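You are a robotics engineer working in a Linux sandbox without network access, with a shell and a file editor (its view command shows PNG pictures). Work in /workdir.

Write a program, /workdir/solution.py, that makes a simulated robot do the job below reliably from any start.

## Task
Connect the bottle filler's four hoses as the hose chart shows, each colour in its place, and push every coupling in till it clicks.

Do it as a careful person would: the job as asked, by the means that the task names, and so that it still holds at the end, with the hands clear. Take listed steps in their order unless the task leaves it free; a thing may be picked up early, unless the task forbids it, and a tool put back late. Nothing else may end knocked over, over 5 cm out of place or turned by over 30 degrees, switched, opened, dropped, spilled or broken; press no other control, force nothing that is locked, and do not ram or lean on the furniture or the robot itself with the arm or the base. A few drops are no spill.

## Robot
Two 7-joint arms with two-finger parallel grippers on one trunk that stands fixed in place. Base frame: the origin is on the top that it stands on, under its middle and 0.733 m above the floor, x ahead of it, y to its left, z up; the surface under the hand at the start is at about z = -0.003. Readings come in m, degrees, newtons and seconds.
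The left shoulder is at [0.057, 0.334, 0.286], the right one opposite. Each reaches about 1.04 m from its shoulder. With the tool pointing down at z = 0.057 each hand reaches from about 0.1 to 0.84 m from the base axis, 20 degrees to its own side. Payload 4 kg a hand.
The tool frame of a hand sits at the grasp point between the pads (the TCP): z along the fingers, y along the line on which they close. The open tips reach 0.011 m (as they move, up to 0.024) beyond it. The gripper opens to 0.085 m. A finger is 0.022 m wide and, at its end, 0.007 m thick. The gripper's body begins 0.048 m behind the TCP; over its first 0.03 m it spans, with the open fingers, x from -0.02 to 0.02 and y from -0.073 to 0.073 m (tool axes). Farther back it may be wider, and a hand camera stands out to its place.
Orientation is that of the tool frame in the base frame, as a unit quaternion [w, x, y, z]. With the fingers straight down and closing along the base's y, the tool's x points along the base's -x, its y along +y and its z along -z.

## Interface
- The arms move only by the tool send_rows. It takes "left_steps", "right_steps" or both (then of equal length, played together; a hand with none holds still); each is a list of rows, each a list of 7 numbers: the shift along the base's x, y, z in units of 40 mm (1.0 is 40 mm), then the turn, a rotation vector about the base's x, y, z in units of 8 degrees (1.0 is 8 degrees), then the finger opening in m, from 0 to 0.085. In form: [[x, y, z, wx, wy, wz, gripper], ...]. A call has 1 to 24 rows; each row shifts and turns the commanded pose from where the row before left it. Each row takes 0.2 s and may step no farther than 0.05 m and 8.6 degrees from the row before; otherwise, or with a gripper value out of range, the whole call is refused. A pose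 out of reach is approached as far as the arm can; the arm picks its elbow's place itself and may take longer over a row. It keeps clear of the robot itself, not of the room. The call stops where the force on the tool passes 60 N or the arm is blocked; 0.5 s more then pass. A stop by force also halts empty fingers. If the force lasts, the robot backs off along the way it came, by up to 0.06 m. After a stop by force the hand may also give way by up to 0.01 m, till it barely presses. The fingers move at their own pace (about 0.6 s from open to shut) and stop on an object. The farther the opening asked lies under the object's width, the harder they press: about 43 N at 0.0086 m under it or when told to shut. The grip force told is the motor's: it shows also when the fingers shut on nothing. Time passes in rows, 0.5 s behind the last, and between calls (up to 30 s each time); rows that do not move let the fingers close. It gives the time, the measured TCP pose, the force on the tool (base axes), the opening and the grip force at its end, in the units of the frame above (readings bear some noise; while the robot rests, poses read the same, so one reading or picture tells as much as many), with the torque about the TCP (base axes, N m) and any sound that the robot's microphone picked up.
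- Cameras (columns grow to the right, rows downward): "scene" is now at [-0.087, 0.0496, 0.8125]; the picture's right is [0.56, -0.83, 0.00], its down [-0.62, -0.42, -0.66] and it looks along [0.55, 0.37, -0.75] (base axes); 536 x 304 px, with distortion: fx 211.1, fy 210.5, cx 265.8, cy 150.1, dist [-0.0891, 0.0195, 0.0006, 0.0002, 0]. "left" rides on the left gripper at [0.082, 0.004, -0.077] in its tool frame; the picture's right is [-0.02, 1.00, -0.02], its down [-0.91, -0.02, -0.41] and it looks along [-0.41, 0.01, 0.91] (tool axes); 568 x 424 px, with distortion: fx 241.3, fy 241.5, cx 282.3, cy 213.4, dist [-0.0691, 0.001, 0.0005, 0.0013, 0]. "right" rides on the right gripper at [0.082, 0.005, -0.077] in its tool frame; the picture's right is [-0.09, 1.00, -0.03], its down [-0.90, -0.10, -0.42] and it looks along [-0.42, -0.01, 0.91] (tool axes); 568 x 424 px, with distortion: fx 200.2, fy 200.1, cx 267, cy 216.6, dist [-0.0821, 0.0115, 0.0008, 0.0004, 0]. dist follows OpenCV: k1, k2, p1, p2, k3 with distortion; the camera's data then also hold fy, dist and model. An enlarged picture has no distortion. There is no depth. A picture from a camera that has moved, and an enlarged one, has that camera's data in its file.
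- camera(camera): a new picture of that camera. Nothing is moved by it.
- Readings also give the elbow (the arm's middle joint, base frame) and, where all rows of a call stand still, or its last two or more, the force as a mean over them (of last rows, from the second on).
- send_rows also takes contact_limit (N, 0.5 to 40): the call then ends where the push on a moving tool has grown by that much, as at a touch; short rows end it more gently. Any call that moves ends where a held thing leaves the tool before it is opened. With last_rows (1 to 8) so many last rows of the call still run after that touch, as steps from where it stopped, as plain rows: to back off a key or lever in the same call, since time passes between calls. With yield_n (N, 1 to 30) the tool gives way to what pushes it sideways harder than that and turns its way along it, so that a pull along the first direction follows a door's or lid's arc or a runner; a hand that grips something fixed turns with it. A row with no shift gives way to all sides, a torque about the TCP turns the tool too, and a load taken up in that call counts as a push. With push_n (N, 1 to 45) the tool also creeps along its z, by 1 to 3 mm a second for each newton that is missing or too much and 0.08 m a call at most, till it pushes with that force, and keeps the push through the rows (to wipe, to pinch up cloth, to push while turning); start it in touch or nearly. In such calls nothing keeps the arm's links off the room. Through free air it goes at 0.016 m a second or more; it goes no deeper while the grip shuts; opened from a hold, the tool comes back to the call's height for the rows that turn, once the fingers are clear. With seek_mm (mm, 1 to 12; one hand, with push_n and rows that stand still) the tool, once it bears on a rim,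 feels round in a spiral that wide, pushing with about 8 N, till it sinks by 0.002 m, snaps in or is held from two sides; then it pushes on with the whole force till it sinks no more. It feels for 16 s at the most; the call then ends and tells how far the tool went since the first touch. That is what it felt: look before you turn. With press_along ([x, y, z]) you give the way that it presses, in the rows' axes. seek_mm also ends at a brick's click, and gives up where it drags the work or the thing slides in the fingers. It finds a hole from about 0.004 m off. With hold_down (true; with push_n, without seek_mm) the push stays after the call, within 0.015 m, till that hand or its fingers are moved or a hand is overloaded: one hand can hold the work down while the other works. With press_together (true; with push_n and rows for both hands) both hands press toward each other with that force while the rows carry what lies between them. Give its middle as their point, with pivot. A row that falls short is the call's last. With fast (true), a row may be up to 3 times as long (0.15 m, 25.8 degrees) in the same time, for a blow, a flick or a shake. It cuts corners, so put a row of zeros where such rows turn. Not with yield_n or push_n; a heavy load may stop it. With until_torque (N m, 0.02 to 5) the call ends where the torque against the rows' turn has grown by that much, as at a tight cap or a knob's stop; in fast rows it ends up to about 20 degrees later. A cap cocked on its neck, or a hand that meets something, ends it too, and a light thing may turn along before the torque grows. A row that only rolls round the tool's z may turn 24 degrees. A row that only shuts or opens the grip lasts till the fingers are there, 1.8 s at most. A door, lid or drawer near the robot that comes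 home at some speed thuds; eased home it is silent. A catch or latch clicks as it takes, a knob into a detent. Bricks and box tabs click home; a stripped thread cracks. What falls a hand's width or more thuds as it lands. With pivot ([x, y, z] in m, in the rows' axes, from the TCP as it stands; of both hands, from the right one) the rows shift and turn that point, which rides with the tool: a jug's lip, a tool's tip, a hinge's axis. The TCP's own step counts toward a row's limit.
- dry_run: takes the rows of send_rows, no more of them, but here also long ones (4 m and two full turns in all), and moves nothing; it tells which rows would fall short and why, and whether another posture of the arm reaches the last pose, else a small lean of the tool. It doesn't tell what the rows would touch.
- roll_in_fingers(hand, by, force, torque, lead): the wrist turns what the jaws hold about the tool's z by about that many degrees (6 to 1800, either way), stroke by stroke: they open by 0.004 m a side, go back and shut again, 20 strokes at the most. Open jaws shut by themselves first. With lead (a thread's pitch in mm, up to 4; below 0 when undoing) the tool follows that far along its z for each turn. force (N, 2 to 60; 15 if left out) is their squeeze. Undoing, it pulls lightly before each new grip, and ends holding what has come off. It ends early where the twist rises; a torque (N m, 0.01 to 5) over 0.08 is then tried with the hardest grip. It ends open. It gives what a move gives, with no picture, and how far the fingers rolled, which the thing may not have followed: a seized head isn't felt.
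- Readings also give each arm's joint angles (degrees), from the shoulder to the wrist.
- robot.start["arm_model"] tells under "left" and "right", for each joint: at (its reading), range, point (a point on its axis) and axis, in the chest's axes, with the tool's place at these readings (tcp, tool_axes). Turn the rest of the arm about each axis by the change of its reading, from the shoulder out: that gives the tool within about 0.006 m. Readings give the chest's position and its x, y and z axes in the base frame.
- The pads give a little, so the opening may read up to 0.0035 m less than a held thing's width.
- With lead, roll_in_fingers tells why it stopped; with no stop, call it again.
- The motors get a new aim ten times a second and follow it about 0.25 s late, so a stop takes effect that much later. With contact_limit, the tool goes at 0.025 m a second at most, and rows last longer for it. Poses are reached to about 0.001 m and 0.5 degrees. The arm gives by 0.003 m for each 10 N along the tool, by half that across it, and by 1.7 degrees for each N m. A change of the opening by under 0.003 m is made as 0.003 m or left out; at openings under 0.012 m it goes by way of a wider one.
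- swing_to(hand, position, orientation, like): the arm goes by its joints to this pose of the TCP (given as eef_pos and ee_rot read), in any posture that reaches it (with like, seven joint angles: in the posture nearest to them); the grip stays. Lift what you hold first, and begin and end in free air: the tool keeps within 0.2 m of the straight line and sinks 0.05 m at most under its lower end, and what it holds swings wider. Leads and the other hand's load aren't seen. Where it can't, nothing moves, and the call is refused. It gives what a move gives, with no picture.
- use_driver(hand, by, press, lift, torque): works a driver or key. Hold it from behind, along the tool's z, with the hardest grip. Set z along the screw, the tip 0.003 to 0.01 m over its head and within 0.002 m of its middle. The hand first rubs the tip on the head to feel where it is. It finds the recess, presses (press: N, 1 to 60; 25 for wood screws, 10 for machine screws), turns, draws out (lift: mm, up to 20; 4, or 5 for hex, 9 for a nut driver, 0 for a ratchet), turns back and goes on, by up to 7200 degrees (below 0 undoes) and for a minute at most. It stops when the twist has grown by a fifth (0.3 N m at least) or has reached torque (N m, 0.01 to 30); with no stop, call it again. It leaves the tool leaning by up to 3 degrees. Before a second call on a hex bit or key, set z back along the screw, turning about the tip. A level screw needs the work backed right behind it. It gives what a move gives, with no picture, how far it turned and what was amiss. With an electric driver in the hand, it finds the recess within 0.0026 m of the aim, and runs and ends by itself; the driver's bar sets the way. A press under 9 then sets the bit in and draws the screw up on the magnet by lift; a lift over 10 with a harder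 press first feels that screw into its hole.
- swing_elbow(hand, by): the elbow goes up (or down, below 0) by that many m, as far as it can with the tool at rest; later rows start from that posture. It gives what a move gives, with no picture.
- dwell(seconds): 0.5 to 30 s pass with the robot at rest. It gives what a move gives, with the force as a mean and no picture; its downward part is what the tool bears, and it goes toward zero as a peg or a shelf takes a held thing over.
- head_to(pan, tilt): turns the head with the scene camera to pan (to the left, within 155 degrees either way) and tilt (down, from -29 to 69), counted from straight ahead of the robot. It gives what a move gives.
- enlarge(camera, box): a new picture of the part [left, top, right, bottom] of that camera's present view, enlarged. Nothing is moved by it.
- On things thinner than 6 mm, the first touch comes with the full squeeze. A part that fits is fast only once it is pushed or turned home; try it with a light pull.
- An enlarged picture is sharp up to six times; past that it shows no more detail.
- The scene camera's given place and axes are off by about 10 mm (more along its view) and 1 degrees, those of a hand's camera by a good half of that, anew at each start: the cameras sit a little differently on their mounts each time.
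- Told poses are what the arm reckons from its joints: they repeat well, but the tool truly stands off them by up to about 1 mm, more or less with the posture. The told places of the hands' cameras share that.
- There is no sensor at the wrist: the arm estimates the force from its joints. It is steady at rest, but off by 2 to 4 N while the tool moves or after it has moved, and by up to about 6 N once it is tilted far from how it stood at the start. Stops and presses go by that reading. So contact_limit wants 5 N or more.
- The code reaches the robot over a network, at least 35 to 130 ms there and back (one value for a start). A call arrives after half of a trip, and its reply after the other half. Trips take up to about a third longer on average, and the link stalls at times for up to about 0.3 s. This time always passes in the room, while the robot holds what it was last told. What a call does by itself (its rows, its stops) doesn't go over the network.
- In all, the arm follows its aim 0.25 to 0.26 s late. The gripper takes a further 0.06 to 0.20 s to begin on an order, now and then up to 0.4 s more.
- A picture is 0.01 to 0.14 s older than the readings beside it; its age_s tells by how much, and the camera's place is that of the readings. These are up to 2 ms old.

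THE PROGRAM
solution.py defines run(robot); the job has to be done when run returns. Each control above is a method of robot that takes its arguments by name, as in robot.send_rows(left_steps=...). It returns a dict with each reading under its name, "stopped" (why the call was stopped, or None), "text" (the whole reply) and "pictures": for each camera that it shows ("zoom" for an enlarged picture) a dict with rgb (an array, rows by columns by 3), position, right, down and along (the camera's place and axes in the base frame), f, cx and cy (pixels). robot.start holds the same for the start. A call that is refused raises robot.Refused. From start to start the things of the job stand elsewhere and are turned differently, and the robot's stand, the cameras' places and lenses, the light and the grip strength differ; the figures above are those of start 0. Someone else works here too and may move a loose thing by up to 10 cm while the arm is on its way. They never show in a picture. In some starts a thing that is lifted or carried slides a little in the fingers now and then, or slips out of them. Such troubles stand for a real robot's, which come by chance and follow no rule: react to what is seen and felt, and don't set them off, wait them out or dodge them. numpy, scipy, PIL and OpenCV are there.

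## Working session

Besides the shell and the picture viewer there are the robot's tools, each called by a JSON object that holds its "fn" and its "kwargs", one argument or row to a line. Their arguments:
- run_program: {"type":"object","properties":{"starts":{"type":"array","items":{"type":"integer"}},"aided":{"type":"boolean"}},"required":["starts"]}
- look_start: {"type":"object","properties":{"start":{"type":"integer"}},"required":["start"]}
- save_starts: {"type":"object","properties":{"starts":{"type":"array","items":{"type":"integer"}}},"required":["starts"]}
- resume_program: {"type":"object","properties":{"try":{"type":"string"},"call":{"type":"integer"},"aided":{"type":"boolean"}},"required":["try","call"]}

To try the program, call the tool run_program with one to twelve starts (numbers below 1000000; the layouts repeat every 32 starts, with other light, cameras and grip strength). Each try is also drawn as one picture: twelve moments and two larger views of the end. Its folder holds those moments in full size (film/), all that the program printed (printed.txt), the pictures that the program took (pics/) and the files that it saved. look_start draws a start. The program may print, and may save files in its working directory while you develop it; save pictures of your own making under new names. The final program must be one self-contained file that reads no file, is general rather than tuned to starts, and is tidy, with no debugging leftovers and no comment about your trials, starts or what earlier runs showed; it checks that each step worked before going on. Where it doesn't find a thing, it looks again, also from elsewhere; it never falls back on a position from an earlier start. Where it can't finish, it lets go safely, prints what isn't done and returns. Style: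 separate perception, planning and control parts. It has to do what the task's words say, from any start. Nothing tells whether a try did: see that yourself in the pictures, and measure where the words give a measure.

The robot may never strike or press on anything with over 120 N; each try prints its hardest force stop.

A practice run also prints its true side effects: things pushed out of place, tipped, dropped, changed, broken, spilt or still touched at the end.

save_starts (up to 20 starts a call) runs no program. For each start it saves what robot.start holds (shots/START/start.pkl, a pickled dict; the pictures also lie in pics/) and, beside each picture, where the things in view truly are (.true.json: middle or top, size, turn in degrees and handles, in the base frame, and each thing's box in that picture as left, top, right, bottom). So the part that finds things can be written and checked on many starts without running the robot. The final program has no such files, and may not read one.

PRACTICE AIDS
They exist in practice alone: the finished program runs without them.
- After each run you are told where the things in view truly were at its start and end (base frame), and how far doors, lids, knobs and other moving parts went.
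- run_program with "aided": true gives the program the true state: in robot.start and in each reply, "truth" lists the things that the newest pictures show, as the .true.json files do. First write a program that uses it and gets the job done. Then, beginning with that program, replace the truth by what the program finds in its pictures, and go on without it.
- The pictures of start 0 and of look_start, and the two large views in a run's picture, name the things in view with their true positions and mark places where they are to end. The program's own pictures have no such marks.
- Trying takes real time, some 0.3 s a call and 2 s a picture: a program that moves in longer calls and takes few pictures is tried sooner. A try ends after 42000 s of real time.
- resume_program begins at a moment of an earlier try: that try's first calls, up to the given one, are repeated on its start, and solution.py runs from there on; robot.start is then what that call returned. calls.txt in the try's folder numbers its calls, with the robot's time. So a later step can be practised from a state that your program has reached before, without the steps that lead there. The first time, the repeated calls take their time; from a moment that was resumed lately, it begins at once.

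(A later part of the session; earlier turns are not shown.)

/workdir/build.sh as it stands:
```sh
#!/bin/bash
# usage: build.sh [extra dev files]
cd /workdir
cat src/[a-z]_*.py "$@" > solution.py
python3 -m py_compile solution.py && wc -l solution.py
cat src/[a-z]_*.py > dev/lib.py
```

{"fn": "run_program", "kwargs": {
  "starts": [498,530,435,372,347,348,368,373],
  "aided": false
}}

```text
start 498: the program ran to its end; ended at 810 s after 527 calls; force stops 0; side effects: none; picture: runs/030_start498/film.png
truly, at the start (base frame, m): red hose middle [0.382, -0.208, -0.002]; red hose coupling middle [0.216, -0.267, 0.0], turned 103.0 degrees; red hose coupling middle [0.554, -0.158, 0.0], turned -53.0 degrees; blue hose middle [0.482, -0.182, -0.003]; blue hose coupling middle [0.31, -0.13, 0.0], turned -108.0 degrees; blue hose coupling middle [0.652, -0.242, 0.0], turned 64.0 degrees; yellow hose middle [0.477, -0.069, -0.003]; yellow hose coupling middle [0.297, -0.071, 0.0], turned 82.0 degrees; yellow hose coupling middle [0.649, -0.029, 0.0], turned -65.0 degrees; green hose middle [0.556, -0.064, -0.001]; green hose coupling middle [0.383, -0.015, -0.001], turned -111.0 degrees; green hose coupling middle [0.733, -0.082, -0.001], turned 87.0 degrees; hose chart middle [0.551, 0.288, 0.246], turned 0.0 degrees
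truly, at the end (base frame, m): red hose middle [0.339, -0.071, 0.032]; red hose coupling middle [0.281, 0.027, 0.044], turned 12.0 degrees; red hose coupling middle [0.386, 0.022, 0.044], turned -4.0 degrees; blue hose middle [0.487, -0.079, 0.032]; blue hose coupling middle [0.446, 0.019, 0.044], turned 148.0 degrees; blue hose coupling middle [0.524, 0.016, 0.044], turned -1.0 degrees; yellow hose middle [0.678, -0.077, 0.038]; yellow hose coupling middle [0.576, 0.013, 0.043], turned 4.0 degrees; yellow hose coupling middle [0.781, 0.003, 0.044], turned -5.0 degrees; green hose middle [0.672, -0.087, 0.031]; green hose coupling middle [0.628, 0.011, 0.044], turned -2.0 degrees; green hose coupling middle [0.711, 0.007, 0.044], turned 180.0 degrees; hose chart middle [0.551, 0.288, 0.246], turned 0.0 degrees

start 530: the program ran to its end; ended at 801 s after 520 calls; force stops 0; side effects: none; picture: runs/030_start530/film.png
truly, at the start (base frame, m): red hose middle [0.382, -0.208, -0.002]; red hose coupling middle [0.216, -0.267, 0.0], turned 103.0 degrees; red hose coupling middle [0.554, -0.158, 0.0], turned -53.0 degrees; blue hose middle [0.482, -0.182, -0.003]; blue hose coupling middle [0.31, -0.13, 0.0], turned -108.0 degrees; blue hose coupling middle [0.652, -0.242, 0.0], turned 64.0 degrees; yellow hose middle [0.477, -0.069, -0.003]; yellow hose coupling middle [0.297, -0.071, 0.0], turned 82.0 degrees; yellow hose coupling middle [0.649, -0.029, 0.0], turned -65.0 degrees; green hose middle [0.556, -0.064, -0.001]; green hose coupling middle [0.383, -0.015, -0.001], turned -111.0 degrees; green hose coupling middle [0.733, -0.082, -0.001], turned 87.0 degrees; hose chart middle [0.551, 0.288, 0.246], turned 0.0 degrees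; small empty bottle middle [0.723, 0.143, 0.045], turned -149.0 degrees
truly, at the end (base frame, m): red hose middle [0.34, -0.071, 0.032]; red hose coupling middle [0.281, 0.027, 0.044], turned 12.0 degrees; red hose coupling middle [0.386, 0.022, 0.044], turned -3.0 degrees; blue hose middle [0.488, -0.079, 0.036]; blue hose coupling middle [0.446, 0.019, 0.044], turned 136.0 degrees; blue hose coupling middle [0.524, 0.016, 0.044], turned 175.0 degrees; yellow hose middle [0.677, -0.075, 0.035]; yellow hose coupling middle [0.576, 0.013, 0.044], turned 178.0 degrees; yellow hose coupling middle [0.781, 0.004, 0.044], turned 177.0 degrees; green hose middle [0.673, -0.087, 0.032]; green hose coupling middle [0.628, 0.011, 0.044], turned 176.0 degrees; green hose coupling middle [0.711, 0.007, 0.044], turned -179.0 degrees; hose chart middle [0.551, 0.288, 0.246], turned 0.0 degrees

start 435: the program ran to its end; ended at 938 s after 608 calls; force stops 0; side effects: none; picture: runs/030_start435/film.png
truly, at the start (base frame, m): red hose middle [0.542, -0.113, -0.003]; red hose coupling middle [0.362, -0.113, 0.0], turned 87.0 degrees; red hose coupling middle [0.722, -0.096, 0.0], turned -79.0 degrees; blue hose middle [0.477, -0.074, -0.003]; blue hose coupling middle [0.298, -0.065, 0.0], turned 94.0 degrees; blue hose coupling middle [0.657, -0.091, 0.0], turned -93.0 degrees; yellow hose middle [0.438, -0.011, 0.009]; yellow hose coupling middle [0.259, -0.03, 0.0], turned -83.0 degrees; yellow hose coupling middle [0.614, 0.013, 0.001], turned 100.0 degrees; green hose middle [0.515, 0.077, 0.06]; green hose coupling middle [0.533, 0.235, 0.066], turned -33.0 degrees; green hose coupling middle [0.565, -0.067, 0.001], turned -134.0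 degrees; hose chart middle [0.523, 0.388, 0.242], turned 1.0 degrees; small empty bottle middle [0.659, 0.23, 0.047], turned 138.0 degrees
truly, at the end (base frame, m): red hose middle [0.341, 0.003, 0.036]; red hose coupling middle [0.282, 0.099, 0.045], turned 1.0 degrees; red hose coupling middle [0.386, 0.101, 0.045], turned 0.0 degrees; blue hose middle [0.492, 0.006, 0.035]; blue hose coupling middle [0.448, 0.102, 0.045], turned 2.0 degrees; blue hose coupling middle [0.524, 0.104, 0.045], turned -62.0 degrees; yellow hose middle [0.669, 0.025, 0.043]; yellow hose coupling middle [0.577, 0.104, 0.045], turned -179.0 degrees; yellow hose coupling middle [0.783, 0.107, 0.045], turned 179.0 degrees; green hose middle [0.636, 0.051, 0.039]; green hose coupling middle [0.711, 0.106, 0.045], turned 0.0 degrees; green hose coupling middle [0.631, 0.105, 0.046], turned 2.0 degrees; hose chart middle [0.523, 0.388, 0.242], turned 1.0 degrees

start 372: the program ran to its end; ended at 1282 s after 831 calls; force stops 0; side effects: none; picture: runs/030_start372/film.png
truly, at the start (base frame, m): red hose middle [0.463, -0.069, 0.008]; red hose coupling middle [0.288, -0.057, 0.006], turned -102.0 degrees; red hose coupling middle [0.629, -0.022, 0.006], turned 101.0 degrees; blue hose middle [0.426, -0.154, 0.004]; blue hose coupling middle [0.268, -0.079, 0.006], turned -106.0 degrees; blue hose coupling middle [0.59, -0.222, 0.007], turned 67.0 degrees; yellow hose middle [0.473, -0.085, 0.007]; yellow hose coupling middle [0.307, -0.146, 0.006], turned 106.0 degrees; yellow hose coupling middle [0.644, -0.056, 0.006], turned -86.0 degrees; green hose middle [0.582, -0.083, 0.005]; green hose coupling middle [0.409, -0.047, 0.006], turned -95.0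 degrees; green hose coupling middle [0.748, -0.128, 0.007], turned 61.0 degrees; hose chart middle [0.55, 0.293, 0.25], turned -4.0 degrees; small empty bottle middle [0.684, 0.109, 0.055], turned -159.0 degrees
truly, at the end (base frame, m): red hose middle [0.34, -0.069, 0.037]; red hose coupling middle [0.287, 0.03, 0.048], turned 175.0 degrees; red hose coupling middle [0.394, 0.022, 0.047], turned -179.0 degrees; blue hose middle [0.484, -0.077, 0.039]; blue hose coupling middle [0.45, 0.018, 0.047], turned 172.0 degrees; blue hose coupling middle [0.532, 0.012, 0.048], turned 178.0 degrees; yellow hose middle [0.673, -0.078, 0.044]; yellow hose coupling middle [0.582, 0.008, 0.048], turned -3.0 degrees; yellow hose coupling middle [0.784, -0.004, 0.048], turned -3.0 degrees; green hose middle [0.669, -0.089, 0.033]; green hose coupling middle [0.631, 0.005, 0.048], turned 176.0 degrees; green hose coupling middle [0.718, 0.0, 0.048], turned 177.0 degrees; hose chart middle [0.55, 0.293, 0.25], turned -4.0 degrees

start 347: the program ran to its end; ended at 765 s after 498 calls; force stops 0; side effects: none; picture: runs/030_start347/film.png
truly, at the start (base frame, m): red hose middle [0.463, -0.246, -0.001]; red hose coupling middle [0.296, -0.179, 0.002], turned 64.0 degrees; red hose coupling middle [0.637, -0.282, 0.002], turned -93.0 degrees; blue hose middle [0.6, -0.182, -0.001]; blue hose coupling middle [0.428, -0.135, 0.002], turned -96.0 degrees; blue hose coupling middle [0.762, -0.259, 0.002], turned 60.0 degrees; yellow hose middle [0.596, -0.123, -0.001]; yellow hose coupling middle [0.426, -0.067, 0.002], turned -106.0 degrees; yellow hose coupling middle [0.764, -0.186, 0.002], turned 71.0 degrees; green hose middle [0.67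, -0.037, -0.001]; green hose coupling middle [0.494, -0.002, 0.002], turned -93.0 degrees; green hose coupling middle [0.846, -0.069, 0.002], turned 84.0 degrees; hose chart middle [0.604, 0.297, 0.253], turned -4.0 degrees; small empty bottle middle [0.725, 0.111, 0.048], turned 169.0 degrees
truly, at the end (base frame, m): red hose middle [0.388, -0.067, 0.035]; red hose coupling middle [0.338, 0.033, 0.045], turned -1.0 degrees; red hose coupling middle [0.443, 0.025, 0.046], turned -6.0 degrees; blue hose middle [0.538, -0.079, 0.035]; blue hose coupling middle [0.502, 0.02, 0.045], turned 172.0 degrees; blue hose coupling middle [0.581, 0.014, 0.046], turned 179.0 degrees; yellow hose middle [0.731, -0.081, 0.038]; yellow hose coupling middle [0.632, 0.01, 0.046], turned 178.0 degrees; yellow hose coupling middle [0.836, -0.005, 0.046], turned 175.0 degrees; green hose middle [0.721, -0.093, 0.04]; green hose coupling middle [0.683, 0.006, 0.046], turned 176.0 degrees; green hose coupling middle [0.767, 0.0, 0.046], turned 178.0 degrees; hose chart middle [0.604, 0.297, 0.253], turned -4.0 degrees

start 348: the program ran to its end; ended at 796 s after 553 calls; force stops 0; side effects: none; picture: runs/030_start348/film.png
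truly, at the start (base frame, m): red hose middle [0.519, -0.113, 0.0]; red hose coupling middle [0.342, -0.13, 0.003], turned -87.0 degrees; red hose coupling middle [0.697, -0.106, 0.003], turned 91.0 degrees; blue hose middle [0.558, -0.056, 0.0]; blue hose coupling middle [0.38, -0.062, 0.002], turned -91.0 degrees; blue hose coupling middle [0.731, -0.048, 0.002], turned 74.0 degrees; yellow hose middle [0.707, 0.062, 0.0]; yellow hose coupling middle [0.535, 0.02, 0.003], turned -76.0 degrees; yellow hose coupling middle [0.878, 0.103, 0.003], turned 91.0 degrees; green hose middle [0.474, 0.0, 0.001]; green hose coupling middle [0.305, -0.016, 0.002], turned 100.0 degrees; green hose coupling middle [0.646, -0.008, 0.003], turned -42.0 degrees; hose chart middle [0.518, 0.379, 0.251], turned 2.0 degrees
truly, at the end (base frame, m): red hose middle [0.38, 0.007, 0.035]; red hose coupling middle [0.31, 0.094, 0.043], turned 23.0 degrees; red hose coupling middle [0.417, 0.105, 0.044], turned 9.0 degrees; blue hose middle [0.532, 0.022, 0.033]; blue hose coupling middle [0.472, 0.11, 0.043], turned -179.0 degrees; blue hose coupling middle [0.556, 0.117, 0.043], turned -168.0 degrees; yellow hose middle [0.717, 0.051, 0.032]; yellow hose coupling middle [0.604, 0.122, 0.043], turned -175.0 degrees; yellow hose coupling middle [0.804, 0.143, 0.043], turned -175.0 degrees; green hose middle [0.718, 0.04, 0.035]; green hose coupling middle [0.652, 0.126, 0.043], turned -173.0 degrees; green hose coupling middle [0.741, 0.137, 0.043], turned -171.0 degrees; hose chart middle [0.518, 0.379, 0.251], turned 2.0 degrees

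start 368: the program ran to its end; ended at 813 s after 608 calls; force stops 0; side effects: none; picture: runs/030_start368/film.png
truly, at the start (base frame, m): red hose middle [0.507, -0.26, 0.001]; red hose coupling middle [0.331, -0.267, 0.004], turned -102.0 degrees; red hose coupling middle [0.669, -0.192, 0.004], turned 111.0 degrees; blue hose middle [0.613, -0.193, 0.004]; blue hose coupling middle [0.452, -0.113, 0.004], turned 52.0 degrees; blue hose coupling middle [0.784, -0.246, 0.004], turned -99.0 degrees; yellow hose middle [0.51, -0.173, 0.001]; yellow hose coupling middle [0.335, -0.209, 0.004], turned -91.0 degrees; yellow hose coupling middle [0.678, -0.121, 0.004], turned 91.0 degrees; green hose middle [0.507, -0.067, 0.001]; green hose coupling middle [0.327, -0.074, 0.004], turned -92.0 degrees; green hose coupling middle [0.686, -0.054, 0.004], turned 98.0 degrees; hose chart middle [0.531, 0.308, 0.259], turned 0.0 degrees
truly, at the end (base frame, m): red hose middle [0.347, -0.072, 0.038]; red hose coupling middle [0.287, 0.023, 0.048], turned 179.0 degrees; red hose coupling middle [0.393, 0.024, 0.048], turned -179.0 degrees; blue hose middle [0.497, -0.073, 0.04]; blue hose coupling middle [0.452, 0.024, 0.048], turned 0.0 degrees; blue hose coupling middle [0.531, 0.023, 0.049], turned 4.0 degrees; yellow hose middle [0.69, -0.059, 0.039]; yellow hose coupling middle [0.583, 0.024, 0.048], turned -178.0 degrees; yellow hose coupling middle [0.787, 0.024, 0.048], turned -179.0 degrees; green hose middle [0.684, -0.072, 0.042]; green hose coupling middle [0.635, 0.024, 0.048], turned -1.0 degrees; green hose coupling middle [0.718, 0.025, 0.048], turned -137.0 degrees; hose chart middle [0.531, 0.308, 0.259], turned 0.0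 degrees

start 373: the program ran to its end; ended at 959 s after 642 calls; force stops 0; side effects: none; picture: runs/030_start373/film.png
truly, at the start (base frame, m): red hose middle [0.439, -0.077, -0.004]; red hose coupling middle [0.268, -0.123, -0.001], turned -72.0 degrees; red hose coupling middle [0.616, -0.053, -0.001], turned 97.0 degrees; blue hose middle [0.539, -0.185, -0.004]; blue hose coupling middle [0.362, -0.162, -0.001], turned 79.0 degrees; blue hose coupling middle [0.715, -0.177, -0.001], turned -80.0 degrees; yellow hose middle [0.501, -0.008, 0.002]; yellow hose coupling middle [0.327, 0.004, -0.001], turned 60.0 degrees; yellow hose coupling middle [0.675, 0.0, 0.0], turned -17.0 degrees; green hose middle [0.595, -0.022, -0.001]; green hose coupling middle [0.419, 0.01, -0.002], turned 75.0 degrees; green hose coupling middle [0.772, -0.054, -0.001], turned -98.0 degrees; hose chart middle [0.58, 0.317, 0.243], turned -6.0 degrees
truly, at the end (base frame, m): red hose middle [0.377, -0.016, 0.027]; red hose coupling middle [0.325, 0.083, 0.039], turned 174.0 degrees; red hose coupling middle [0.432, 0.074, 0.039], turned -180.0 degrees; blue hose middle [0.525, -0.029, 0.029]; blue hose coupling middle [0.487, 0.07, 0.039], turned 75.0 degrees; blue hose coupling middle [0.571, 0.062, 0.039], turned -6.0 degrees; yellow hose middle [0.723, -0.03, 0.031]; yellow hose coupling middle [0.619, 0.057, 0.04], turned -7.0 degrees; yellow hose coupling middle [0.821, 0.044, 0.04], turned -9.0 degrees; green hose middle [0.706, -0.044, 0.033]; green hose coupling middle [0.667, 0.055, 0.039], turned -5.0 degrees; green hose coupling middle [0.756, 0.049, 0.039], turned -4.0 degrees; hose chart middle [0.58, 0.317, 0.243], turned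 -6.0 degrees
```

```bash
cd /workdir && for f in runs/030_*/log.txt; do echo $f $(grep -c 'All four' $f); grep HIST $f | cut -c1-300; done; ./build.sh; wc -l solution.py; grep -nE 'truth|open\(|pickle|imwrite|hooks|DEBUG' solution.py | head; python -c "import ast;ast.parse(open('solution.py').read())"; ls runs | tail -3
```

```text
runs/030_start347/log.txt 1
HIST shy plg6 drg plg5 plb2 plb3 plr0 plr1 ply7 ply4
runs/030_start348/log.txt 1
HIST shy ply7 shg ply4 plg6 drb plg5 plr0 plr1 plb2 plb3
runs/030_start368/log.txt 1
HIST shg shr plr0 drr plr1 plb2 plb3 ply7 ply4 shg plg6 plg5
runs/030_start372/log.txt 1
HIST drr shr drr shy shy shr shg plr0 plg6 drg plr1 plg5! drg plg5 shb shy ply7 ply4 plb2 plb3
runs/030_start373/log.txt 1
HIST shy drg plr0 prr0 shg plg6 plg5! plg5 shy ply7 ply4 plr1 plb2 plb3
runs/030_start435/log.txt 1
HIST drg! rag dry ply7 dry plg6 plg5 ply4 shb plb3 plb2 plr0 plr1
runs/030_start498/log.txt 1
HIST plg6 shy ply7 dry plg5 shr ply4 plb2 plb3 plr0 plr1
runs/030_start530/log.txt 1
HIST plg6 ply7 dry shg plr0 dry ply4 plg5 plb2 plb3 plr1
1959 solution.py
1959 solution.py
030_start435
030_start498
030_start530
```

{"fn": "run_program", "kwargs": {
  "starts": [600,601,602,603,604,605,606,607,608,609,610,611],
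  "aided": false
}}

```text
start 600: the program ran to its end; ended at 824 s after 527 calls; force stops 0; side effects: none; picture: runs/031_start600/film.png
truly, at the start (base frame, m): red hose middle [0.479, -0.133, 0.004]; red hose coupling middle [0.305, -0.146, 0.007], turned 73.0 degrees; red hose coupling middle [0.645, -0.07, 0.007], turned -63.0 degrees; blue hose middle [0.537, -0.065, 0.004]; blue hose coupling middle [0.359, -0.077, 0.007], turned -83.0 degrees; blue hose coupling middle [0.714, -0.046, 0.007], turned 87.0 degrees; yellow hose middle [0.629, 0.0, 0.004]; yellow hose coupling middle [0.453, -0.026, 0.006], turned 103.0 degrees; yellow hose coupling middle [0.807, -0.013, 0.006], turned -101.0 degrees; green hose middle [0.61, 0.082, 0.004]; green hose coupling middle [0.437, 0.048, 0.007], turned 85.0 degrees; green hose coupling middle [0.784, 0.123, 0.007], turned -79.0 degrees; hose chart middle [0.511, 0.392, 0.243], turned 5.0 degrees
truly, at the end (base frame, m): red hose middle [0.357, 0.0, 0.042]; red hose coupling middle [0.289, 0.09, 0.049], turned 6.0 degrees; red hose coupling middle [0.395, 0.099, 0.05], turned 7.0 degrees; blue hose middle [0.509, 0.013, 0.042]; blue hose coupling middle [0.453, 0.104, 0.05], turned -177.0 degrees; blue hose coupling middle [0.534, 0.11, 0.05], turned -172.0 degrees; yellow hose middle [0.696, 0.039, 0.045]; yellow hose coupling middle [0.584, 0.113, 0.05], turned 1.0 degrees; yellow hose coupling middle [0.787, 0.131, 0.05], turned -160.0 degrees; green hose middle [0.693, 0.03, 0.033]; green hose coupling middle [0.634, 0.118, 0.05], turned -177.0 degrees; green hose coupling middle [0.72, 0.125, 0.049], turned -171.0 degrees; hose chart middle [0.511, 0.392, 0.243],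 turned 5.0 degrees
All four hoses are connected, and every coupling has clicked.

start 601: the program ran to its end; ended at 829 s after 533 calls; force stops 0; side effects: none; picture: runs/031_start601/film.png
truly, at the start (base frame, m): red hose middle [0.531, -0.202, -0.009]; red hose coupling middle [0.36, -0.18, 0.001], turned -117.0 degrees; red hose coupling middle [0.703, -0.171, 0.002], turned 114.0 degrees; blue hose middle [0.455, 0.009, -0.001]; blue hose coupling middle [0.277, -0.001, 0.001], turned -74.0 degrees; blue hose coupling middle [0.634, -0.012, 0.001], turned 79.0 degrees; yellow hose middle [0.706, 0.059, -0.001]; yellow hose coupling middle [0.531, 0.097, 0.002], turned -77.0 degrees; yellow hose coupling middle [0.868, -0.014, 0.002], turned 53.0 degrees; green hose middle [0.547, -0.043, -0.001]; green hose coupling middle [0.37, -0.01, 0.002], turned -101.0 degrees; green hose coupling middle [0.724, -0.076, 0.002], turned 81.0 degrees; hose chart middle [0.533, 0.385, 0.244], turned 2.0 degrees
truly, at the end (base frame, m): red hose middle [0.362, 0.002, 0.033]; red hose coupling middle [0.296, 0.094, 0.046], turned -179.0 degrees; red hose coupling middle [0.401, 0.096, 0.046], turned 179.0 degrees; blue hose middle [0.506, 0.003, 0.036]; blue hose coupling middle [0.461, 0.098, 0.046], turned 180.0 degrees; blue hose coupling middle [0.54, 0.101, 0.046], turned -173.0 degrees; yellow hose middle [0.698, 0.022, 0.036]; yellow hose coupling middle [0.591, 0.102, 0.046], turned 1.0 degrees; yellow hose coupling middle [0.796, 0.108, 0.046], turned 1.0 degrees; green hose middle [0.694, 0.008, 0.04]; green hose coupling middle [0.643, 0.103, 0.046], turned -177.0 degrees; green hose coupling middle [0.726, 0.106, 0.046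], turned -175.0 degrees; hose chart middle [0.533, 0.385, 0.244], turned 2.0 degrees
All four hoses are connected, and every coupling has clicked.

start 602: the program ran to its end; ended at 705 s after 507 calls; force stops 0; side effects: none; picture: runs/031_start602/film.png
truly, at the start (base frame, m): red hose middle [0.43, -0.103, 0.003]; red hose coupling middle [0.259, -0.051, 0.007], turned 78.0 degrees; red hose coupling middle [0.596, -0.175, 0.007], turned -119.0 degrees; blue hose middle [0.456, -0.071, 0.004]; blue hose coupling middle [0.29, -0.001, 0.006], turned -108.0 degrees; blue hose coupling middle [0.618, -0.152, 0.006], turned 61.0 degrees; yellow hose middle [0.618, 0.031, 0.003]; yellow hose coupling middle [0.438, 0.051, 0.006], turned -96.0 degrees; yellow hose coupling middle [0.794, -0.005, 0.006], turned 72.0 degrees; green hose middle [0.501, -0.009, 0.004]; green hose coupling middle [0.336, 0.015, 0.008], turned -91.0 degrees; green hose coupling middle [0.68, -0.021, 0.007], turned -91.0 degrees; hose chart middle [0.575, 0.35, 0.244], turned -5.0 degrees
truly, at the end (base frame, m): red hose middle [0.355, -0.016, 0.042]; red hose coupling middle [0.306, 0.085, 0.052], turned -5.0 degrees; red hose coupling middle [0.41, 0.077, 0.052], turned -6.0 degrees; blue hose middle [0.506, -0.028, 0.043]; blue hose coupling middle [0.472, 0.072, 0.052], turned 173.0 degrees; blue hose coupling middle [0.547, 0.066, 0.052], turned 175.0 degrees; yellow hose middle [0.699, -0.032, 0.046]; yellow hose coupling middle [0.601, 0.062, 0.052], turned 176.0 degrees; yellow hose coupling middle [0.805, 0.044, 0.052], turned 175.0 degrees; green hose middle [0.696, -0.038, 0.035]; green hose coupling middle [0.654, 0.057, 0.052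], turned 177.0 degrees; green hose coupling middle [0.734, 0.05, 0.052], turned -3.0 degrees; hose chart middle [0.575, 0.35, 0.244], turned -5.0 degrees
All four hoses are connected, and every coupling has clicked.

start 603: the program ran to its end; ended at 707 s after 511 calls; force stops 0; side effects: none; picture: runs/031_start603/film.png
truly, at the start (base frame, m): red hose middle [0.463, -0.246, -0.001]; red hose coupling middle [0.296, -0.179, 0.002], turned 64.0 degrees; red hose coupling middle [0.637, -0.282, 0.002], turned -93.0 degrees; blue hose middle [0.6, -0.182, -0.001]; blue hose coupling middle [0.429, -0.135, 0.002], turned -96.0 degrees; blue hose coupling middle [0.762, -0.259, 0.002], turned 60.0 degrees; yellow hose middle [0.596, -0.123, -0.001]; yellow hose coupling middle [0.426, -0.067, 0.002], turned -106.0 degrees; yellow hose coupling middle [0.764, -0.186, 0.002], turned 71.0 degrees; green hose middle [0.67, -0.037, -0.001]; green hose coupling middle [0.494, -0.002, 0.002], turned -93.0 degrees; green hose coupling middle [0.846, -0.069, 0.002], turned 84.0 degrees; hose chart middle [0.604, 0.297, 0.253], turned -4.0 degrees
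truly, at the end (base frame, m): red hose middle [0.388, -0.067, 0.036]; red hose coupling middle [0.338, 0.033, 0.046], turned 5.0 degrees; red hose coupling middle [0.443, 0.025, 0.046], turned -3.0 degrees; blue hose middle [0.537, -0.079, 0.036]; blue hose coupling middle [0.502, 0.021, 0.046], turned 152.0 degrees; blue hose coupling middle [0.58, 0.014, 0.046], turned -3.0 degrees; yellow hose middle [0.731, -0.082, 0.041]; yellow hose coupling middle [0.632, 0.01, 0.046], turned 179.0 degrees; yellow hose coupling middle [0.836, -0.006, 0.045], turned 177.0 degrees; green hose middle [0.711, -0.09, 0.036]; green hose coupling middle [0.683, 0.007, 0.046], turned 175.0 degrees; green hose coupling middle [0.767, 0.0, 0.046], turned 178.0 degrees
All four hoses are connected, and every coupling has clicked.

start 604: the program ran to its end; ended at 759 s after 526 calls; force stops 0; side effects: none; picture: runs/031_start604/film.png
truly, at the start (base frame, m): red hose middle [0.519, -0.113, 0.0]; red hose coupling middle [0.342, -0.13, 0.003], turned -87.0 degrees; red hose coupling middle [0.697, -0.106, 0.003], turned 91.0 degrees; blue hose middle [0.558, -0.056, 0.0]; blue hose coupling middle [0.38, -0.062, 0.002], turned -91.0 degrees; blue hose coupling middle [0.731, -0.048, 0.002], turned 74.0 degrees; yellow hose middle [0.707, 0.062, 0.0]; yellow hose coupling middle [0.535, 0.02, 0.003], turned -76.0 degrees; yellow hose coupling middle [0.878, 0.103, 0.003], turned 91.0 degrees; green hose middle [0.474, 0.0, 0.001]; green hose coupling middle [0.305, -0.016, 0.002], turned 100.0 degrees; green hose coupling middle [0.646, -0.008, 0.003], turned -42.0 degrees; hose chart middle [0.518, 0.379, 0.251], turned 2.0 degrees
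truly, at the end (base frame, m): red hose middle [0.379, 0.007, 0.028]; red hose coupling middle [0.31, 0.094, 0.043], turned -180.0 degrees; red hose coupling middle [0.417, 0.103, 0.042], turned -165.0 degrees; blue hose middle [0.531, 0.022, 0.027]; blue hose coupling middle [0.472, 0.11, 0.043], turned -178.0 degrees; blue hose coupling middle [0.556, 0.116, 0.042], turned -2.0 degrees; yellow hose middle [0.714, 0.051, 0.034]; yellow hose coupling middle [0.604, 0.122, 0.043], turned -174.0 degrees; yellow hose coupling middle [0.805, 0.143, 0.043], turned -174.0 degrees; green hose middle [0.718, 0.041, 0.037]; green hose coupling middle [0.651, 0.127, 0.043], turned -176.0 degrees; green hose coupling middle [0.741, 0.137, 0.043], turned -173.0 degrees; hose chart middle [0.518, 0.379, 0.251], turned 2.0 degrees
All four hoses are connected, and every coupling has clicked.

start 605: the program ran to its end; ended at 1413 s after 876 calls; force stops 0; side effects: none; picture: runs/031_start605/film.png
truly, at the start (base frame, m): red hose middle [0.445, 0.201, 0.004]; red hose coupling middle [0.279, 0.263, 0.002], turned 56.0 degrees; red hose coupling middle [0.618, 0.17, 0.003], turned -80.0 degrees; blue hose middle [0.571, 0.173, 0.0]; blue hose coupling middle [0.394, 0.198, 0.003], turned 35.0 degrees; blue hose coupling middle [0.748, 0.178, 0.002], turned -82.0 degrees; yellow hose middle [0.477, 0.311, 0.0]; yellow hose coupling middle [0.304, 0.344, 0.002], turned 76.0 degrees; yellow hose coupling middle [0.644, 0.25, 0.003], turned -98.0 degrees; green hose middle [0.524, 0.264, -0.001]; green hose coupling middle [0.351, 0.215, 0.003], turned 118.0 degrees; green hose coupling middle [0.696, 0.313, 0.002], turned -74.0 degrees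; hose chart middle [0.494, 0.667, 0.246], turned 6.0 degrees; small empty bottle middle [0.707, 0.541, 0.049], turned 151.0 degrees; small empty bottle middle [0.788, 0.49, 0.049], turned -142.0 degrees
truly, at the end (base frame, m): red hose middle [0.356, 0.273, 0.035]; red hose coupling middle [0.282, 0.359, 0.045], turned 9.0 degrees; red hose coupling middle [0.388, 0.371, 0.045], turned 9.0 degrees; blue hose middle [0.499, 0.287, 0.035]; blue hose coupling middle [0.445, 0.377, 0.045], turned -176.0 degrees; blue hose coupling middle [0.526, 0.385, 0.045], turned -176.0 degrees; yellow hose middle [0.693, 0.321, 0.037]; yellow hose coupling middle [0.576, 0.391, 0.045], turned 9.0 degrees; yellow hose coupling middle [0.778, 0.414, 0.045], turned -170.0 degrees; green hose middle [0.685, 0.308, 0.035]; green hose coupling middle [0.626, 0.397, 0.045], turned 5.0 degrees; green hose coupling middle [0.711, 0.407, 0.045], turned 5.0 degrees; hose chart middle [0.494, 0.667, 0.246], turned 6.0 degrees; small empty bottle middle [0.707, 0.541, 0.049], turned 151.0 degrees
All four hoses are connected, and every coupling has clicked.

start 606: the program ran to its end; ended at 855 s after 590 calls; force stops 0; side effects: none; picture: runs/031_start606/film.png
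truly, at the start (base frame, m): red hose middle [0.557, -0.184, -0.001]; red hose coupling middle [0.379, -0.201, 0.002], turned 93.0 degrees; red hose coupling middle [0.734, -0.159, 0.002], turned -82.0 degrees; blue hose middle [0.558, -0.107, -0.001]; blue hose coupling middle [0.38, -0.107, 0.002], turned -87.0 degrees; blue hose coupling middle [0.736, -0.124, 0.002], turned 84.0 degrees; yellow hose middle [0.67, 0.003, -0.001]; yellow hose coupling middle [0.494, -0.001, 0.002], turned -83.0 degrees; yellow hose coupling middle [0.847, -0.017, 0.002], turned 79.0 degrees; green hose middle [0.566, 0.03, -0.001]; green hose coupling middle [0.412, -0.046, 0.002], turned 123.0 degrees; green hose coupling middle [0.738, 0.069, 0.002], turned -79.0 degrees; hose chart middle [0.557, 0.327, 0.25], turned 3.0 degrees
truly, at the end (base frame, m): red hose middle [0.402, -0.021, 0.033]; red hose coupling middle [0.336, 0.07, 0.043], turned 30.0 degrees; red hose coupling middle [0.443, 0.075, 0.043], turned 6.0 degrees; blue hose middle [0.549, -0.015, 0.031]; blue hose coupling middle [0.499, 0.078, 0.042], turned 142.0 degrees; blue hose coupling middle [0.582, 0.081, 0.042], turned 1.0 degrees; yellow hose middle [0.74, 0.007, 0.031]; yellow hose coupling middle [0.631, 0.084, 0.043], turned 2.0 degrees; yellow hose coupling middle [0.833, 0.094, 0.042], turned -36.0 degrees; green hose middle [0.74, -0.005, 0.036]; green hose coupling middle [0.679, 0.086, 0.043], turned 5.0 degrees; green hose coupling middle [0.768, 0.092, 0.043], turned -174.0 degrees; hose chart middle [0.557, 0.327, 0.25], turned 3.0 degrees
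All four hoses are connected, and every coupling has clicked.

start 607: the program ran to its end; ended at 868 s after 567 calls; force stops 0; side effects: none; picture: runs/031_start607/film.png
truly, at the start (base frame, m): red hose middle [0.491, -0.16, -0.001]; red hose coupling middle [0.312, -0.144, 0.0], turned 83.0 degrees; red hose coupling middle [0.671, -0.175, 0.001], turned -87.0 degrees; blue hose middle [0.572, -0.153, -0.003]; blue hose coupling middle [0.404, -0.093, 0.001], turned -108.0 degrees; blue hose coupling middle [0.738, -0.214, 0.001], turned 73.0 degrees; yellow hose middle [0.726, -0.004, -0.003]; yellow hose coupling middle [0.546, -0.015, 0.001], turned -97.0 degrees; yellow hose coupling middle [0.904, 0.021, 0.001], turned 140.0 degrees; green hose middle [0.502, -0.058, -0.003]; green hose coupling middle [0.324, -0.049, 0.001], turned -89.0 degrees; green hose coupling middle [0.68, -0.088, 0.001], turned 79.0 degrees; hose chart middle [0.552, 0.351, 0.236], turned 1.0 degrees
truly, at the end (base frame, m): red hose middle [0.413, 0.005, 0.052]; red hose coupling middle [0.313, 0.062, 0.045], turned -176.0 degrees; red hose coupling middle [0.417, 0.064, 0.045], turned 0.0 degrees; blue hose middle [0.525, -0.028, 0.034]; blue hose coupling middle [0.477, 0.065, 0.045], turned 177.0 degrees; blue hose coupling middle [0.555, 0.067, 0.045], turned 179.0 degrees; yellow hose middle [0.714, -0.014, 0.035]; yellow hose coupling middle [0.607, 0.068, 0.045], turned 179.0 degrees; yellow hose coupling middle [0.812, 0.071, 0.045], turned -180.0 degrees; green hose middle [0.709, -0.027, 0.037]; green hose coupling middle [0.659, 0.069, 0.045], turned 1.0 degrees; green hose coupling middle [0.742, 0.07, 0.045], turned -176.0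 degrees; hose chart middle [0.552, 0.351, 0.236], turned 1.0 degrees
All four hoses are connected, and every coupling has clicked.

start 608: the program ran to its end; ended at 808 s after 558 calls; force stops 0; side effects: none; picture: runs/031_start608/film.png
truly, at the start (base frame, m): red hose middle [0.508, -0.047, 0.002]; red hose coupling middle [0.329, -0.034, 0.006], turned 90.0 degrees; red hose coupling middle [0.688, -0.066, 0.006], turned -96.0 degrees; blue hose middle [0.538, 0.018, 0.002]; blue hose coupling middle [0.357, 0.034, 0.006], turned 82.0 degrees; blue hose coupling middle [0.718, 0.025, 0.006], turned -86.0 degrees; yellow hose middle [0.698, 0.161, 0.003]; yellow hose coupling middle [0.517, 0.15, 0.005], turned -89.0 degrees; yellow hose coupling middle [0.878, 0.185, 0.005], turned 98.0 degrees; green hose middle [0.412, 0.108, 0.002]; green hose coupling middle [0.232, 0.089, 0.006], turned -84.0 degrees; green hose coupling middle [0.593, 0.118, 0.006], turned 92.0 degrees; hose chart middle [0.514, 0.464, 0.261], turned 0.0 degrees; small empty bottle middle [0.659, 0.33, 0.051], turned 172.0 degrees
truly, at the end (base frame, m): red hose middle [0.33, 0.078, 0.044]; red hose coupling middle [0.271, 0.176, 0.052], turned 0.0 degrees; red hose coupling middle [0.375, 0.175, 0.052], turned 3.0 degrees; blue hose middle [0.481, 0.081, 0.041]; blue hose coupling middle [0.437, 0.177, 0.052], turned 180.0 degrees; blue hose coupling middle [0.512, 0.178, 0.051], turned -174.0 degrees; yellow hose middle [0.673, 0.095, 0.041]; yellow hose coupling middle [0.566, 0.179, 0.052], turned -179.0 degrees; yellow hose coupling middle [0.772, 0.179, 0.051], turned -179.0 degrees; green hose middle [0.668, 0.081, 0.043]; green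 hose coupling middle [0.62, 0.179, 0.051], turned 178.0 degrees; green hose coupling middle [0.699, 0.179, 0.051], turned -176.0 degrees; hose chart middle [0.514, 0.464, 0.261], turned 0.0 degrees
All four hoses are connected, and every coupling has clicked.

start 609: the program ran to its end; ended at 709 s after 538 calls; force stops 0; side effects: none; picture: runs/031_start609/film.png
truly, at the start (base frame, m): red hose middle [0.431, -0.007, -0.003]; red hose coupling middle [0.254, 0.02, 0.0], turned 83.0 degrees; red hose coupling middle [0.609, -0.035, 0.0], turned -103.0 degrees; blue hose middle [0.592, -0.016, -0.002]; blue hose coupling middle [0.412, -0.02, 0.001], turned -51.0 degrees; blue hose coupling middle [0.772, -0.015, 0.0], turned 91.0 degrees; yellow hose middle [0.706, 0.053, -0.003]; yellow hose coupling middle [0.526, 0.052, 0.0], turned 94.0 degrees; yellow hose coupling middle [0.886, 0.064, 0.0], turned 103.0 degrees; green hose middle [0.519, 0.172, -0.002]; green hose coupling middle [0.34, 0.172, 0.002], turned 103.0 degrees; green hose coupling middle [0.696, 0.143, 0.0], turned -104.0 degrees; hose chart middle [0.541, 0.47, 0.243], turned 3.0 degrees
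truly, at the end (base frame, m): red hose middle [0.377, 0.079, 0.034]; red hose coupling middle [0.312, 0.172, 0.044], turned 7.0 degrees; red hose coupling middle [0.418, 0.178, 0.045], turned 6.0 degrees; blue hose middle [0.527, 0.088, 0.034]; blue hose coupling middle [0.477, 0.182, 0.044], turned 5.0 degrees; blue hose coupling middle [0.556, 0.186, 0.044], turned -13.0 degrees; yellow hose middle [0.719, 0.111, 0.036]; yellow hose coupling middle [0.607, 0.189, 0.044], turned 8.0 degrees; yellow hose coupling middle [0.811, 0.201, 0.044], turned -176.0 degrees; green hose middle [0.714, 0.099, 0.035]; green hose coupling middle [0.659, 0.192, 0.044], turned 3.0 degrees; green hose coupling middle [0.742, 0.197, 0.044], turned 4.0 degrees; hose chart middle [0.541, 0.47, 0.243], turned 3.0 degrees
All four hoses are connected, and every coupling has clicked.

start 610: the program ran to its end; ended at 787 s after 545 calls; force stops 0; side effects: none; picture: runs/031_start610/film.png
truly, at the start (base frame, m): red hose middle [0.503, -0.26, 0.002]; red hose coupling middle [0.329, -0.222, 0.005], turned 81.0 degrees; red hose coupling middle [0.675, -0.307, 0.005], turned -105.0 degrees; blue hose middle [0.386, -0.176, 0.002]; blue hose coupling middle [0.211, -0.155, 0.005], turned 66.0 degrees; blue hose coupling middle [0.566, -0.181, 0.005], turned -93.0 degrees; yellow hose middle [0.58, -0.142, 0.002]; yellow hose coupling middle [0.415, -0.074, 0.005], turned -110.0 degrees; yellow hose coupling middle [0.74, -0.222, 0.005], turned 64.0 degrees; green hose middle [0.519, -0.048, 0.002]; green hose coupling middle [0.341, -0.046, 0.005], turned -82.0 degrees; green hose coupling middle [0.697, -0.058, 0.005], turned 88.0 degrees; hose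 chart middle [0.545, 0.263, 0.256], turned -5.0 degrees; small empty bottle middle [0.693, 0.052, 0.053], turned -169.0 degrees
truly, at the end (base frame, m): red hose middle [0.33, -0.098, 0.038]; red hose coupling middle [0.278, 0.002, 0.048], turned 174.0 degrees; red hose coupling middle [0.384, -0.007, 0.048], turned -177.0 degrees; blue hose middle [0.484, -0.111, 0.037]; blue hose coupling middle [0.441, -0.012, 0.048], turned -4.0 degrees; blue hose coupling middle [0.522, -0.019, 0.047], turned -6.0 degrees; yellow hose middle [0.671, -0.115, 0.043]; yellow hose coupling middle [0.572, -0.023, 0.048], turned -4.0 degrees; yellow hose coupling middle [0.775, -0.04, 0.047], turned -9.0 degrees; green hose middle [0.662, -0.125, 0.034]; green hose coupling middle [0.622, -0.027, 0.047], turned 173.0 degrees; green hose coupling middle [0.708, -0.034, 0.048], turned 177.0 degrees; hose chart middle [0.545, 0.263, 0.256], turned -5.0 degrees
All four hoses are connected, and every coupling has clicked.

start 611: the program ran to its end; ended at 773 s after 532 calls; force stops 0; side effects: none; picture: runs/031_start611/film.png
truly, at the start (base frame, m): red hose middle [0.516, -0.109, 0.004]; red hose coupling middle [0.343, -0.058, 0.005], turned 70.0 degrees; red hose coupling middle [0.688, -0.144, 0.007], turned -90.0 degrees; blue hose middle [0.506, -0.143, 0.003]; blue hose coupling middle [0.327, -0.16, 0.005], turned 96.0 degrees; blue hose coupling middle [0.686, -0.128, 0.005], turned -73.0 degrees; yellow hose middle [0.664, 0.012, 0.002]; yellow hose coupling middle [0.488, -0.025, 0.005], turned -77.0 degrees; yellow hose coupling middle [0.841, 0.024, 0.005], turned 76.0 degrees; green hose middle [0.559, 0.062, 0.002]; green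 hose coupling middle [0.38, 0.039, 0.005], turned -86.0 degrees; green hose coupling middle [0.735, 0.079, 0.005], turned 79.0 degrees; hose chart middle [0.514, 0.388, 0.248], turned 5.0 degrees
truly, at the end (base frame, m): red hose middle [0.353, -0.01, 0.051]; red hose coupling middle [0.294, 0.083, 0.05], turned 4.0 degrees; red hose coupling middle [0.399, 0.092, 0.05], turned 7.0 degrees; blue hose middle [0.51, 0.005, 0.04]; blue hose coupling middle [0.458, 0.098, 0.05], turned 4.0 degrees; blue hose coupling middle [0.535, 0.105, 0.05], turned 5.0 degrees; yellow hose middle [0.7, 0.033, 0.048]; yellow hose coupling middle [0.588, 0.109, 0.05], turned -173.0 degrees; yellow hose coupling middle [0.792, 0.126, 0.05], turned -176.0 degrees; green hose middle [0.687, 0.021, 0.041]; green hose coupling middle [0.64, 0.113, 0.05], turned -177.0 degrees; green hose coupling middle [0.722, 0.118, 0.05], turned -174.0 degrees; hose chart middle [0.514, 0.388, 0.248], turned 5.0 degrees
All four hoses are connected, and every coupling has clicked.
```

View /workdir/runs/031_start605/film.png

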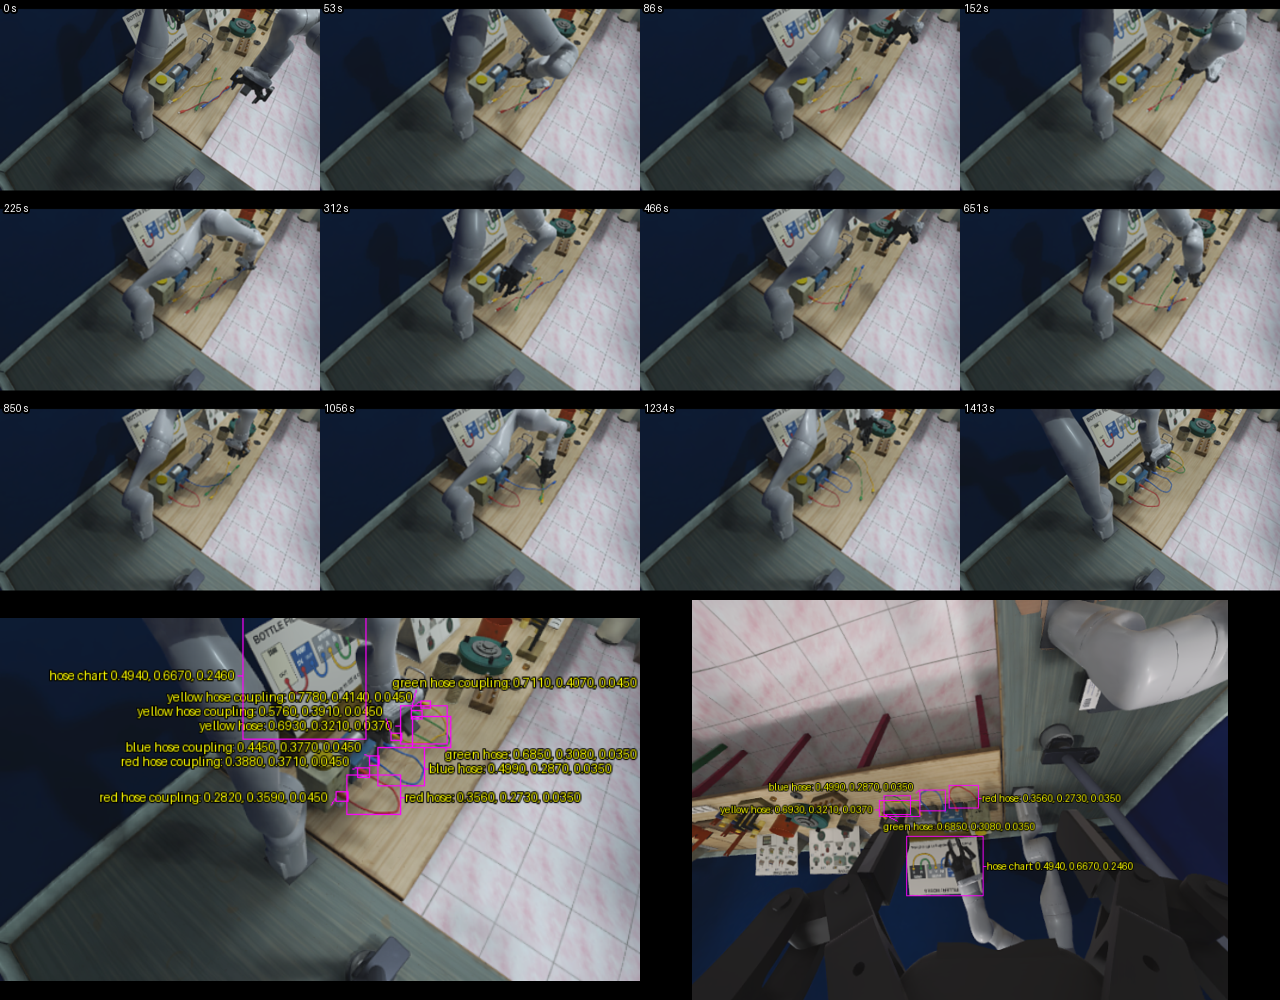

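```bash
cd /workdir && ls runs/031_start605 && head -c 1200 runs/031_start605/calls.txt && echo ... && for d in runs/031_*; do echo "$d clicks=$(grep -ci 'click' $d/calls.txt) thud=$(grep -ci 'thud' $d/calls.txt) left=$(grep -ciE 'left the|leaves|slip' $d/calls.txt)"; cat $d/printed.txt | head -3; done
```

```text
calls.txt
film
film.png
pics
printed.txt
solution.py
1 1.2 s swing_elbow
2 4.8 s send_rows
3 13.7 s swing_to
4 14.7 s send_rows
5 15.8 s dwell
6 15.9 s enlarge
7 16.0 s enlarge
8 16.1 s enlarge
9 18.2 s swing_elbow
10 23.6 s send_rows
11 25.2 s send_rows
12 34.3 s swing_to
13 35.4 s send_rows
14 36.5 s dwell
15 36.5 s enlarge
16 36.7 s enlarge
17 39.0 s swing_to
18 40.0 s send_rows
19 41.1 s dwell
20 41.2 s enlarge
21 46.0 s swing_to
22 47.0 s send_rows
23 48.1 s dwell
24 48.2 s enlarge
25 52.8 s swing_to
26 53.8 s send_rows
27 55.0 s dwell
28 55.0 s enlarge
29 57.7 s swing_to
30 58.7 s send_rows
31 59.8 s dwell
32 59.9 s enlarge
33 63.4 s swing_to
34 64.4 s send_rows
35 65.5 s dwell
36 65.6 s enlarge
37 68.6 s swing_to
38 69.6 s send_rows
39 70.8 s dwell
40 70.8 s enlarge
41 73.1 s swing_to
42 74.1 s send_rows
43 75.2 s dwell
44 75.3 s enlarge
45 79.7 s swing_to
46 80.7 s send_rows
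47 81.8 s dwell
48 81.9 s enlarge
49 82.0 s enlarge
50 84.8 s swing_to
51 85.8 s send_rows
52 86.9 s dwell
53 87.0 s enlarge
54 87.1 s enlarge
55 87.2 s enlarge
56 87.4 s enlarge
57 90.6 s swing_to
58 91.6 s send_rows
59 92.7 s dwell
60 93.8 s dwell
61 93.9 s enlarge
62 94.0 s enlarge
63 94.1 s enlarge
64 94.2 s enlarge
65 98.9 s swing_to
66 99.9 s send_r...
runs/031_start600 clicks=0 thud=0 left=0
All four hoses are connected, and every coupling has clicked.
runs/031_start601 clicks=0 thud=0 left=0
All four hoses are connected, and every coupling has clicked.
runs/031_start602 clicks=0 thud=0 left=0
All four hoses are connected, and every coupling has clicked.
runs/031_start603 clicks=0 thud=0 left=0
All four hoses are connected, and every coupling has clicked.
runs/031_start604 clicks=0 thud=0 left=0
All four hoses are connected, and every coupling has clicked.
runs/031_start605 clicks=0 thud=0 left=0
All four hoses are connected, and every coupling has clicked.
runs/031_start606 clicks=0 thud=0 left=0
All four hoses are connected, and every coupling has clicked.
runs/031_start607 clicks=0 thud=0 left=0
All four hoses are connected, and every coupling has clicked.
runs/031_start608 clicks=0 thud=0 left=0
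All four hoses are connected, and every coupling has clicked.
runs/031_start609 clicks=0 thud=0 left=0
All four hoses are connected, and every coupling has clicked.
runs/031_start610 clicks=0 thud=0 left=0
All four hoses are connected, and every coupling has clicked.
runs/031_start611 clicks=0 thud=0 left=0
All four hoses are connected, and every coupling has clicked.
```

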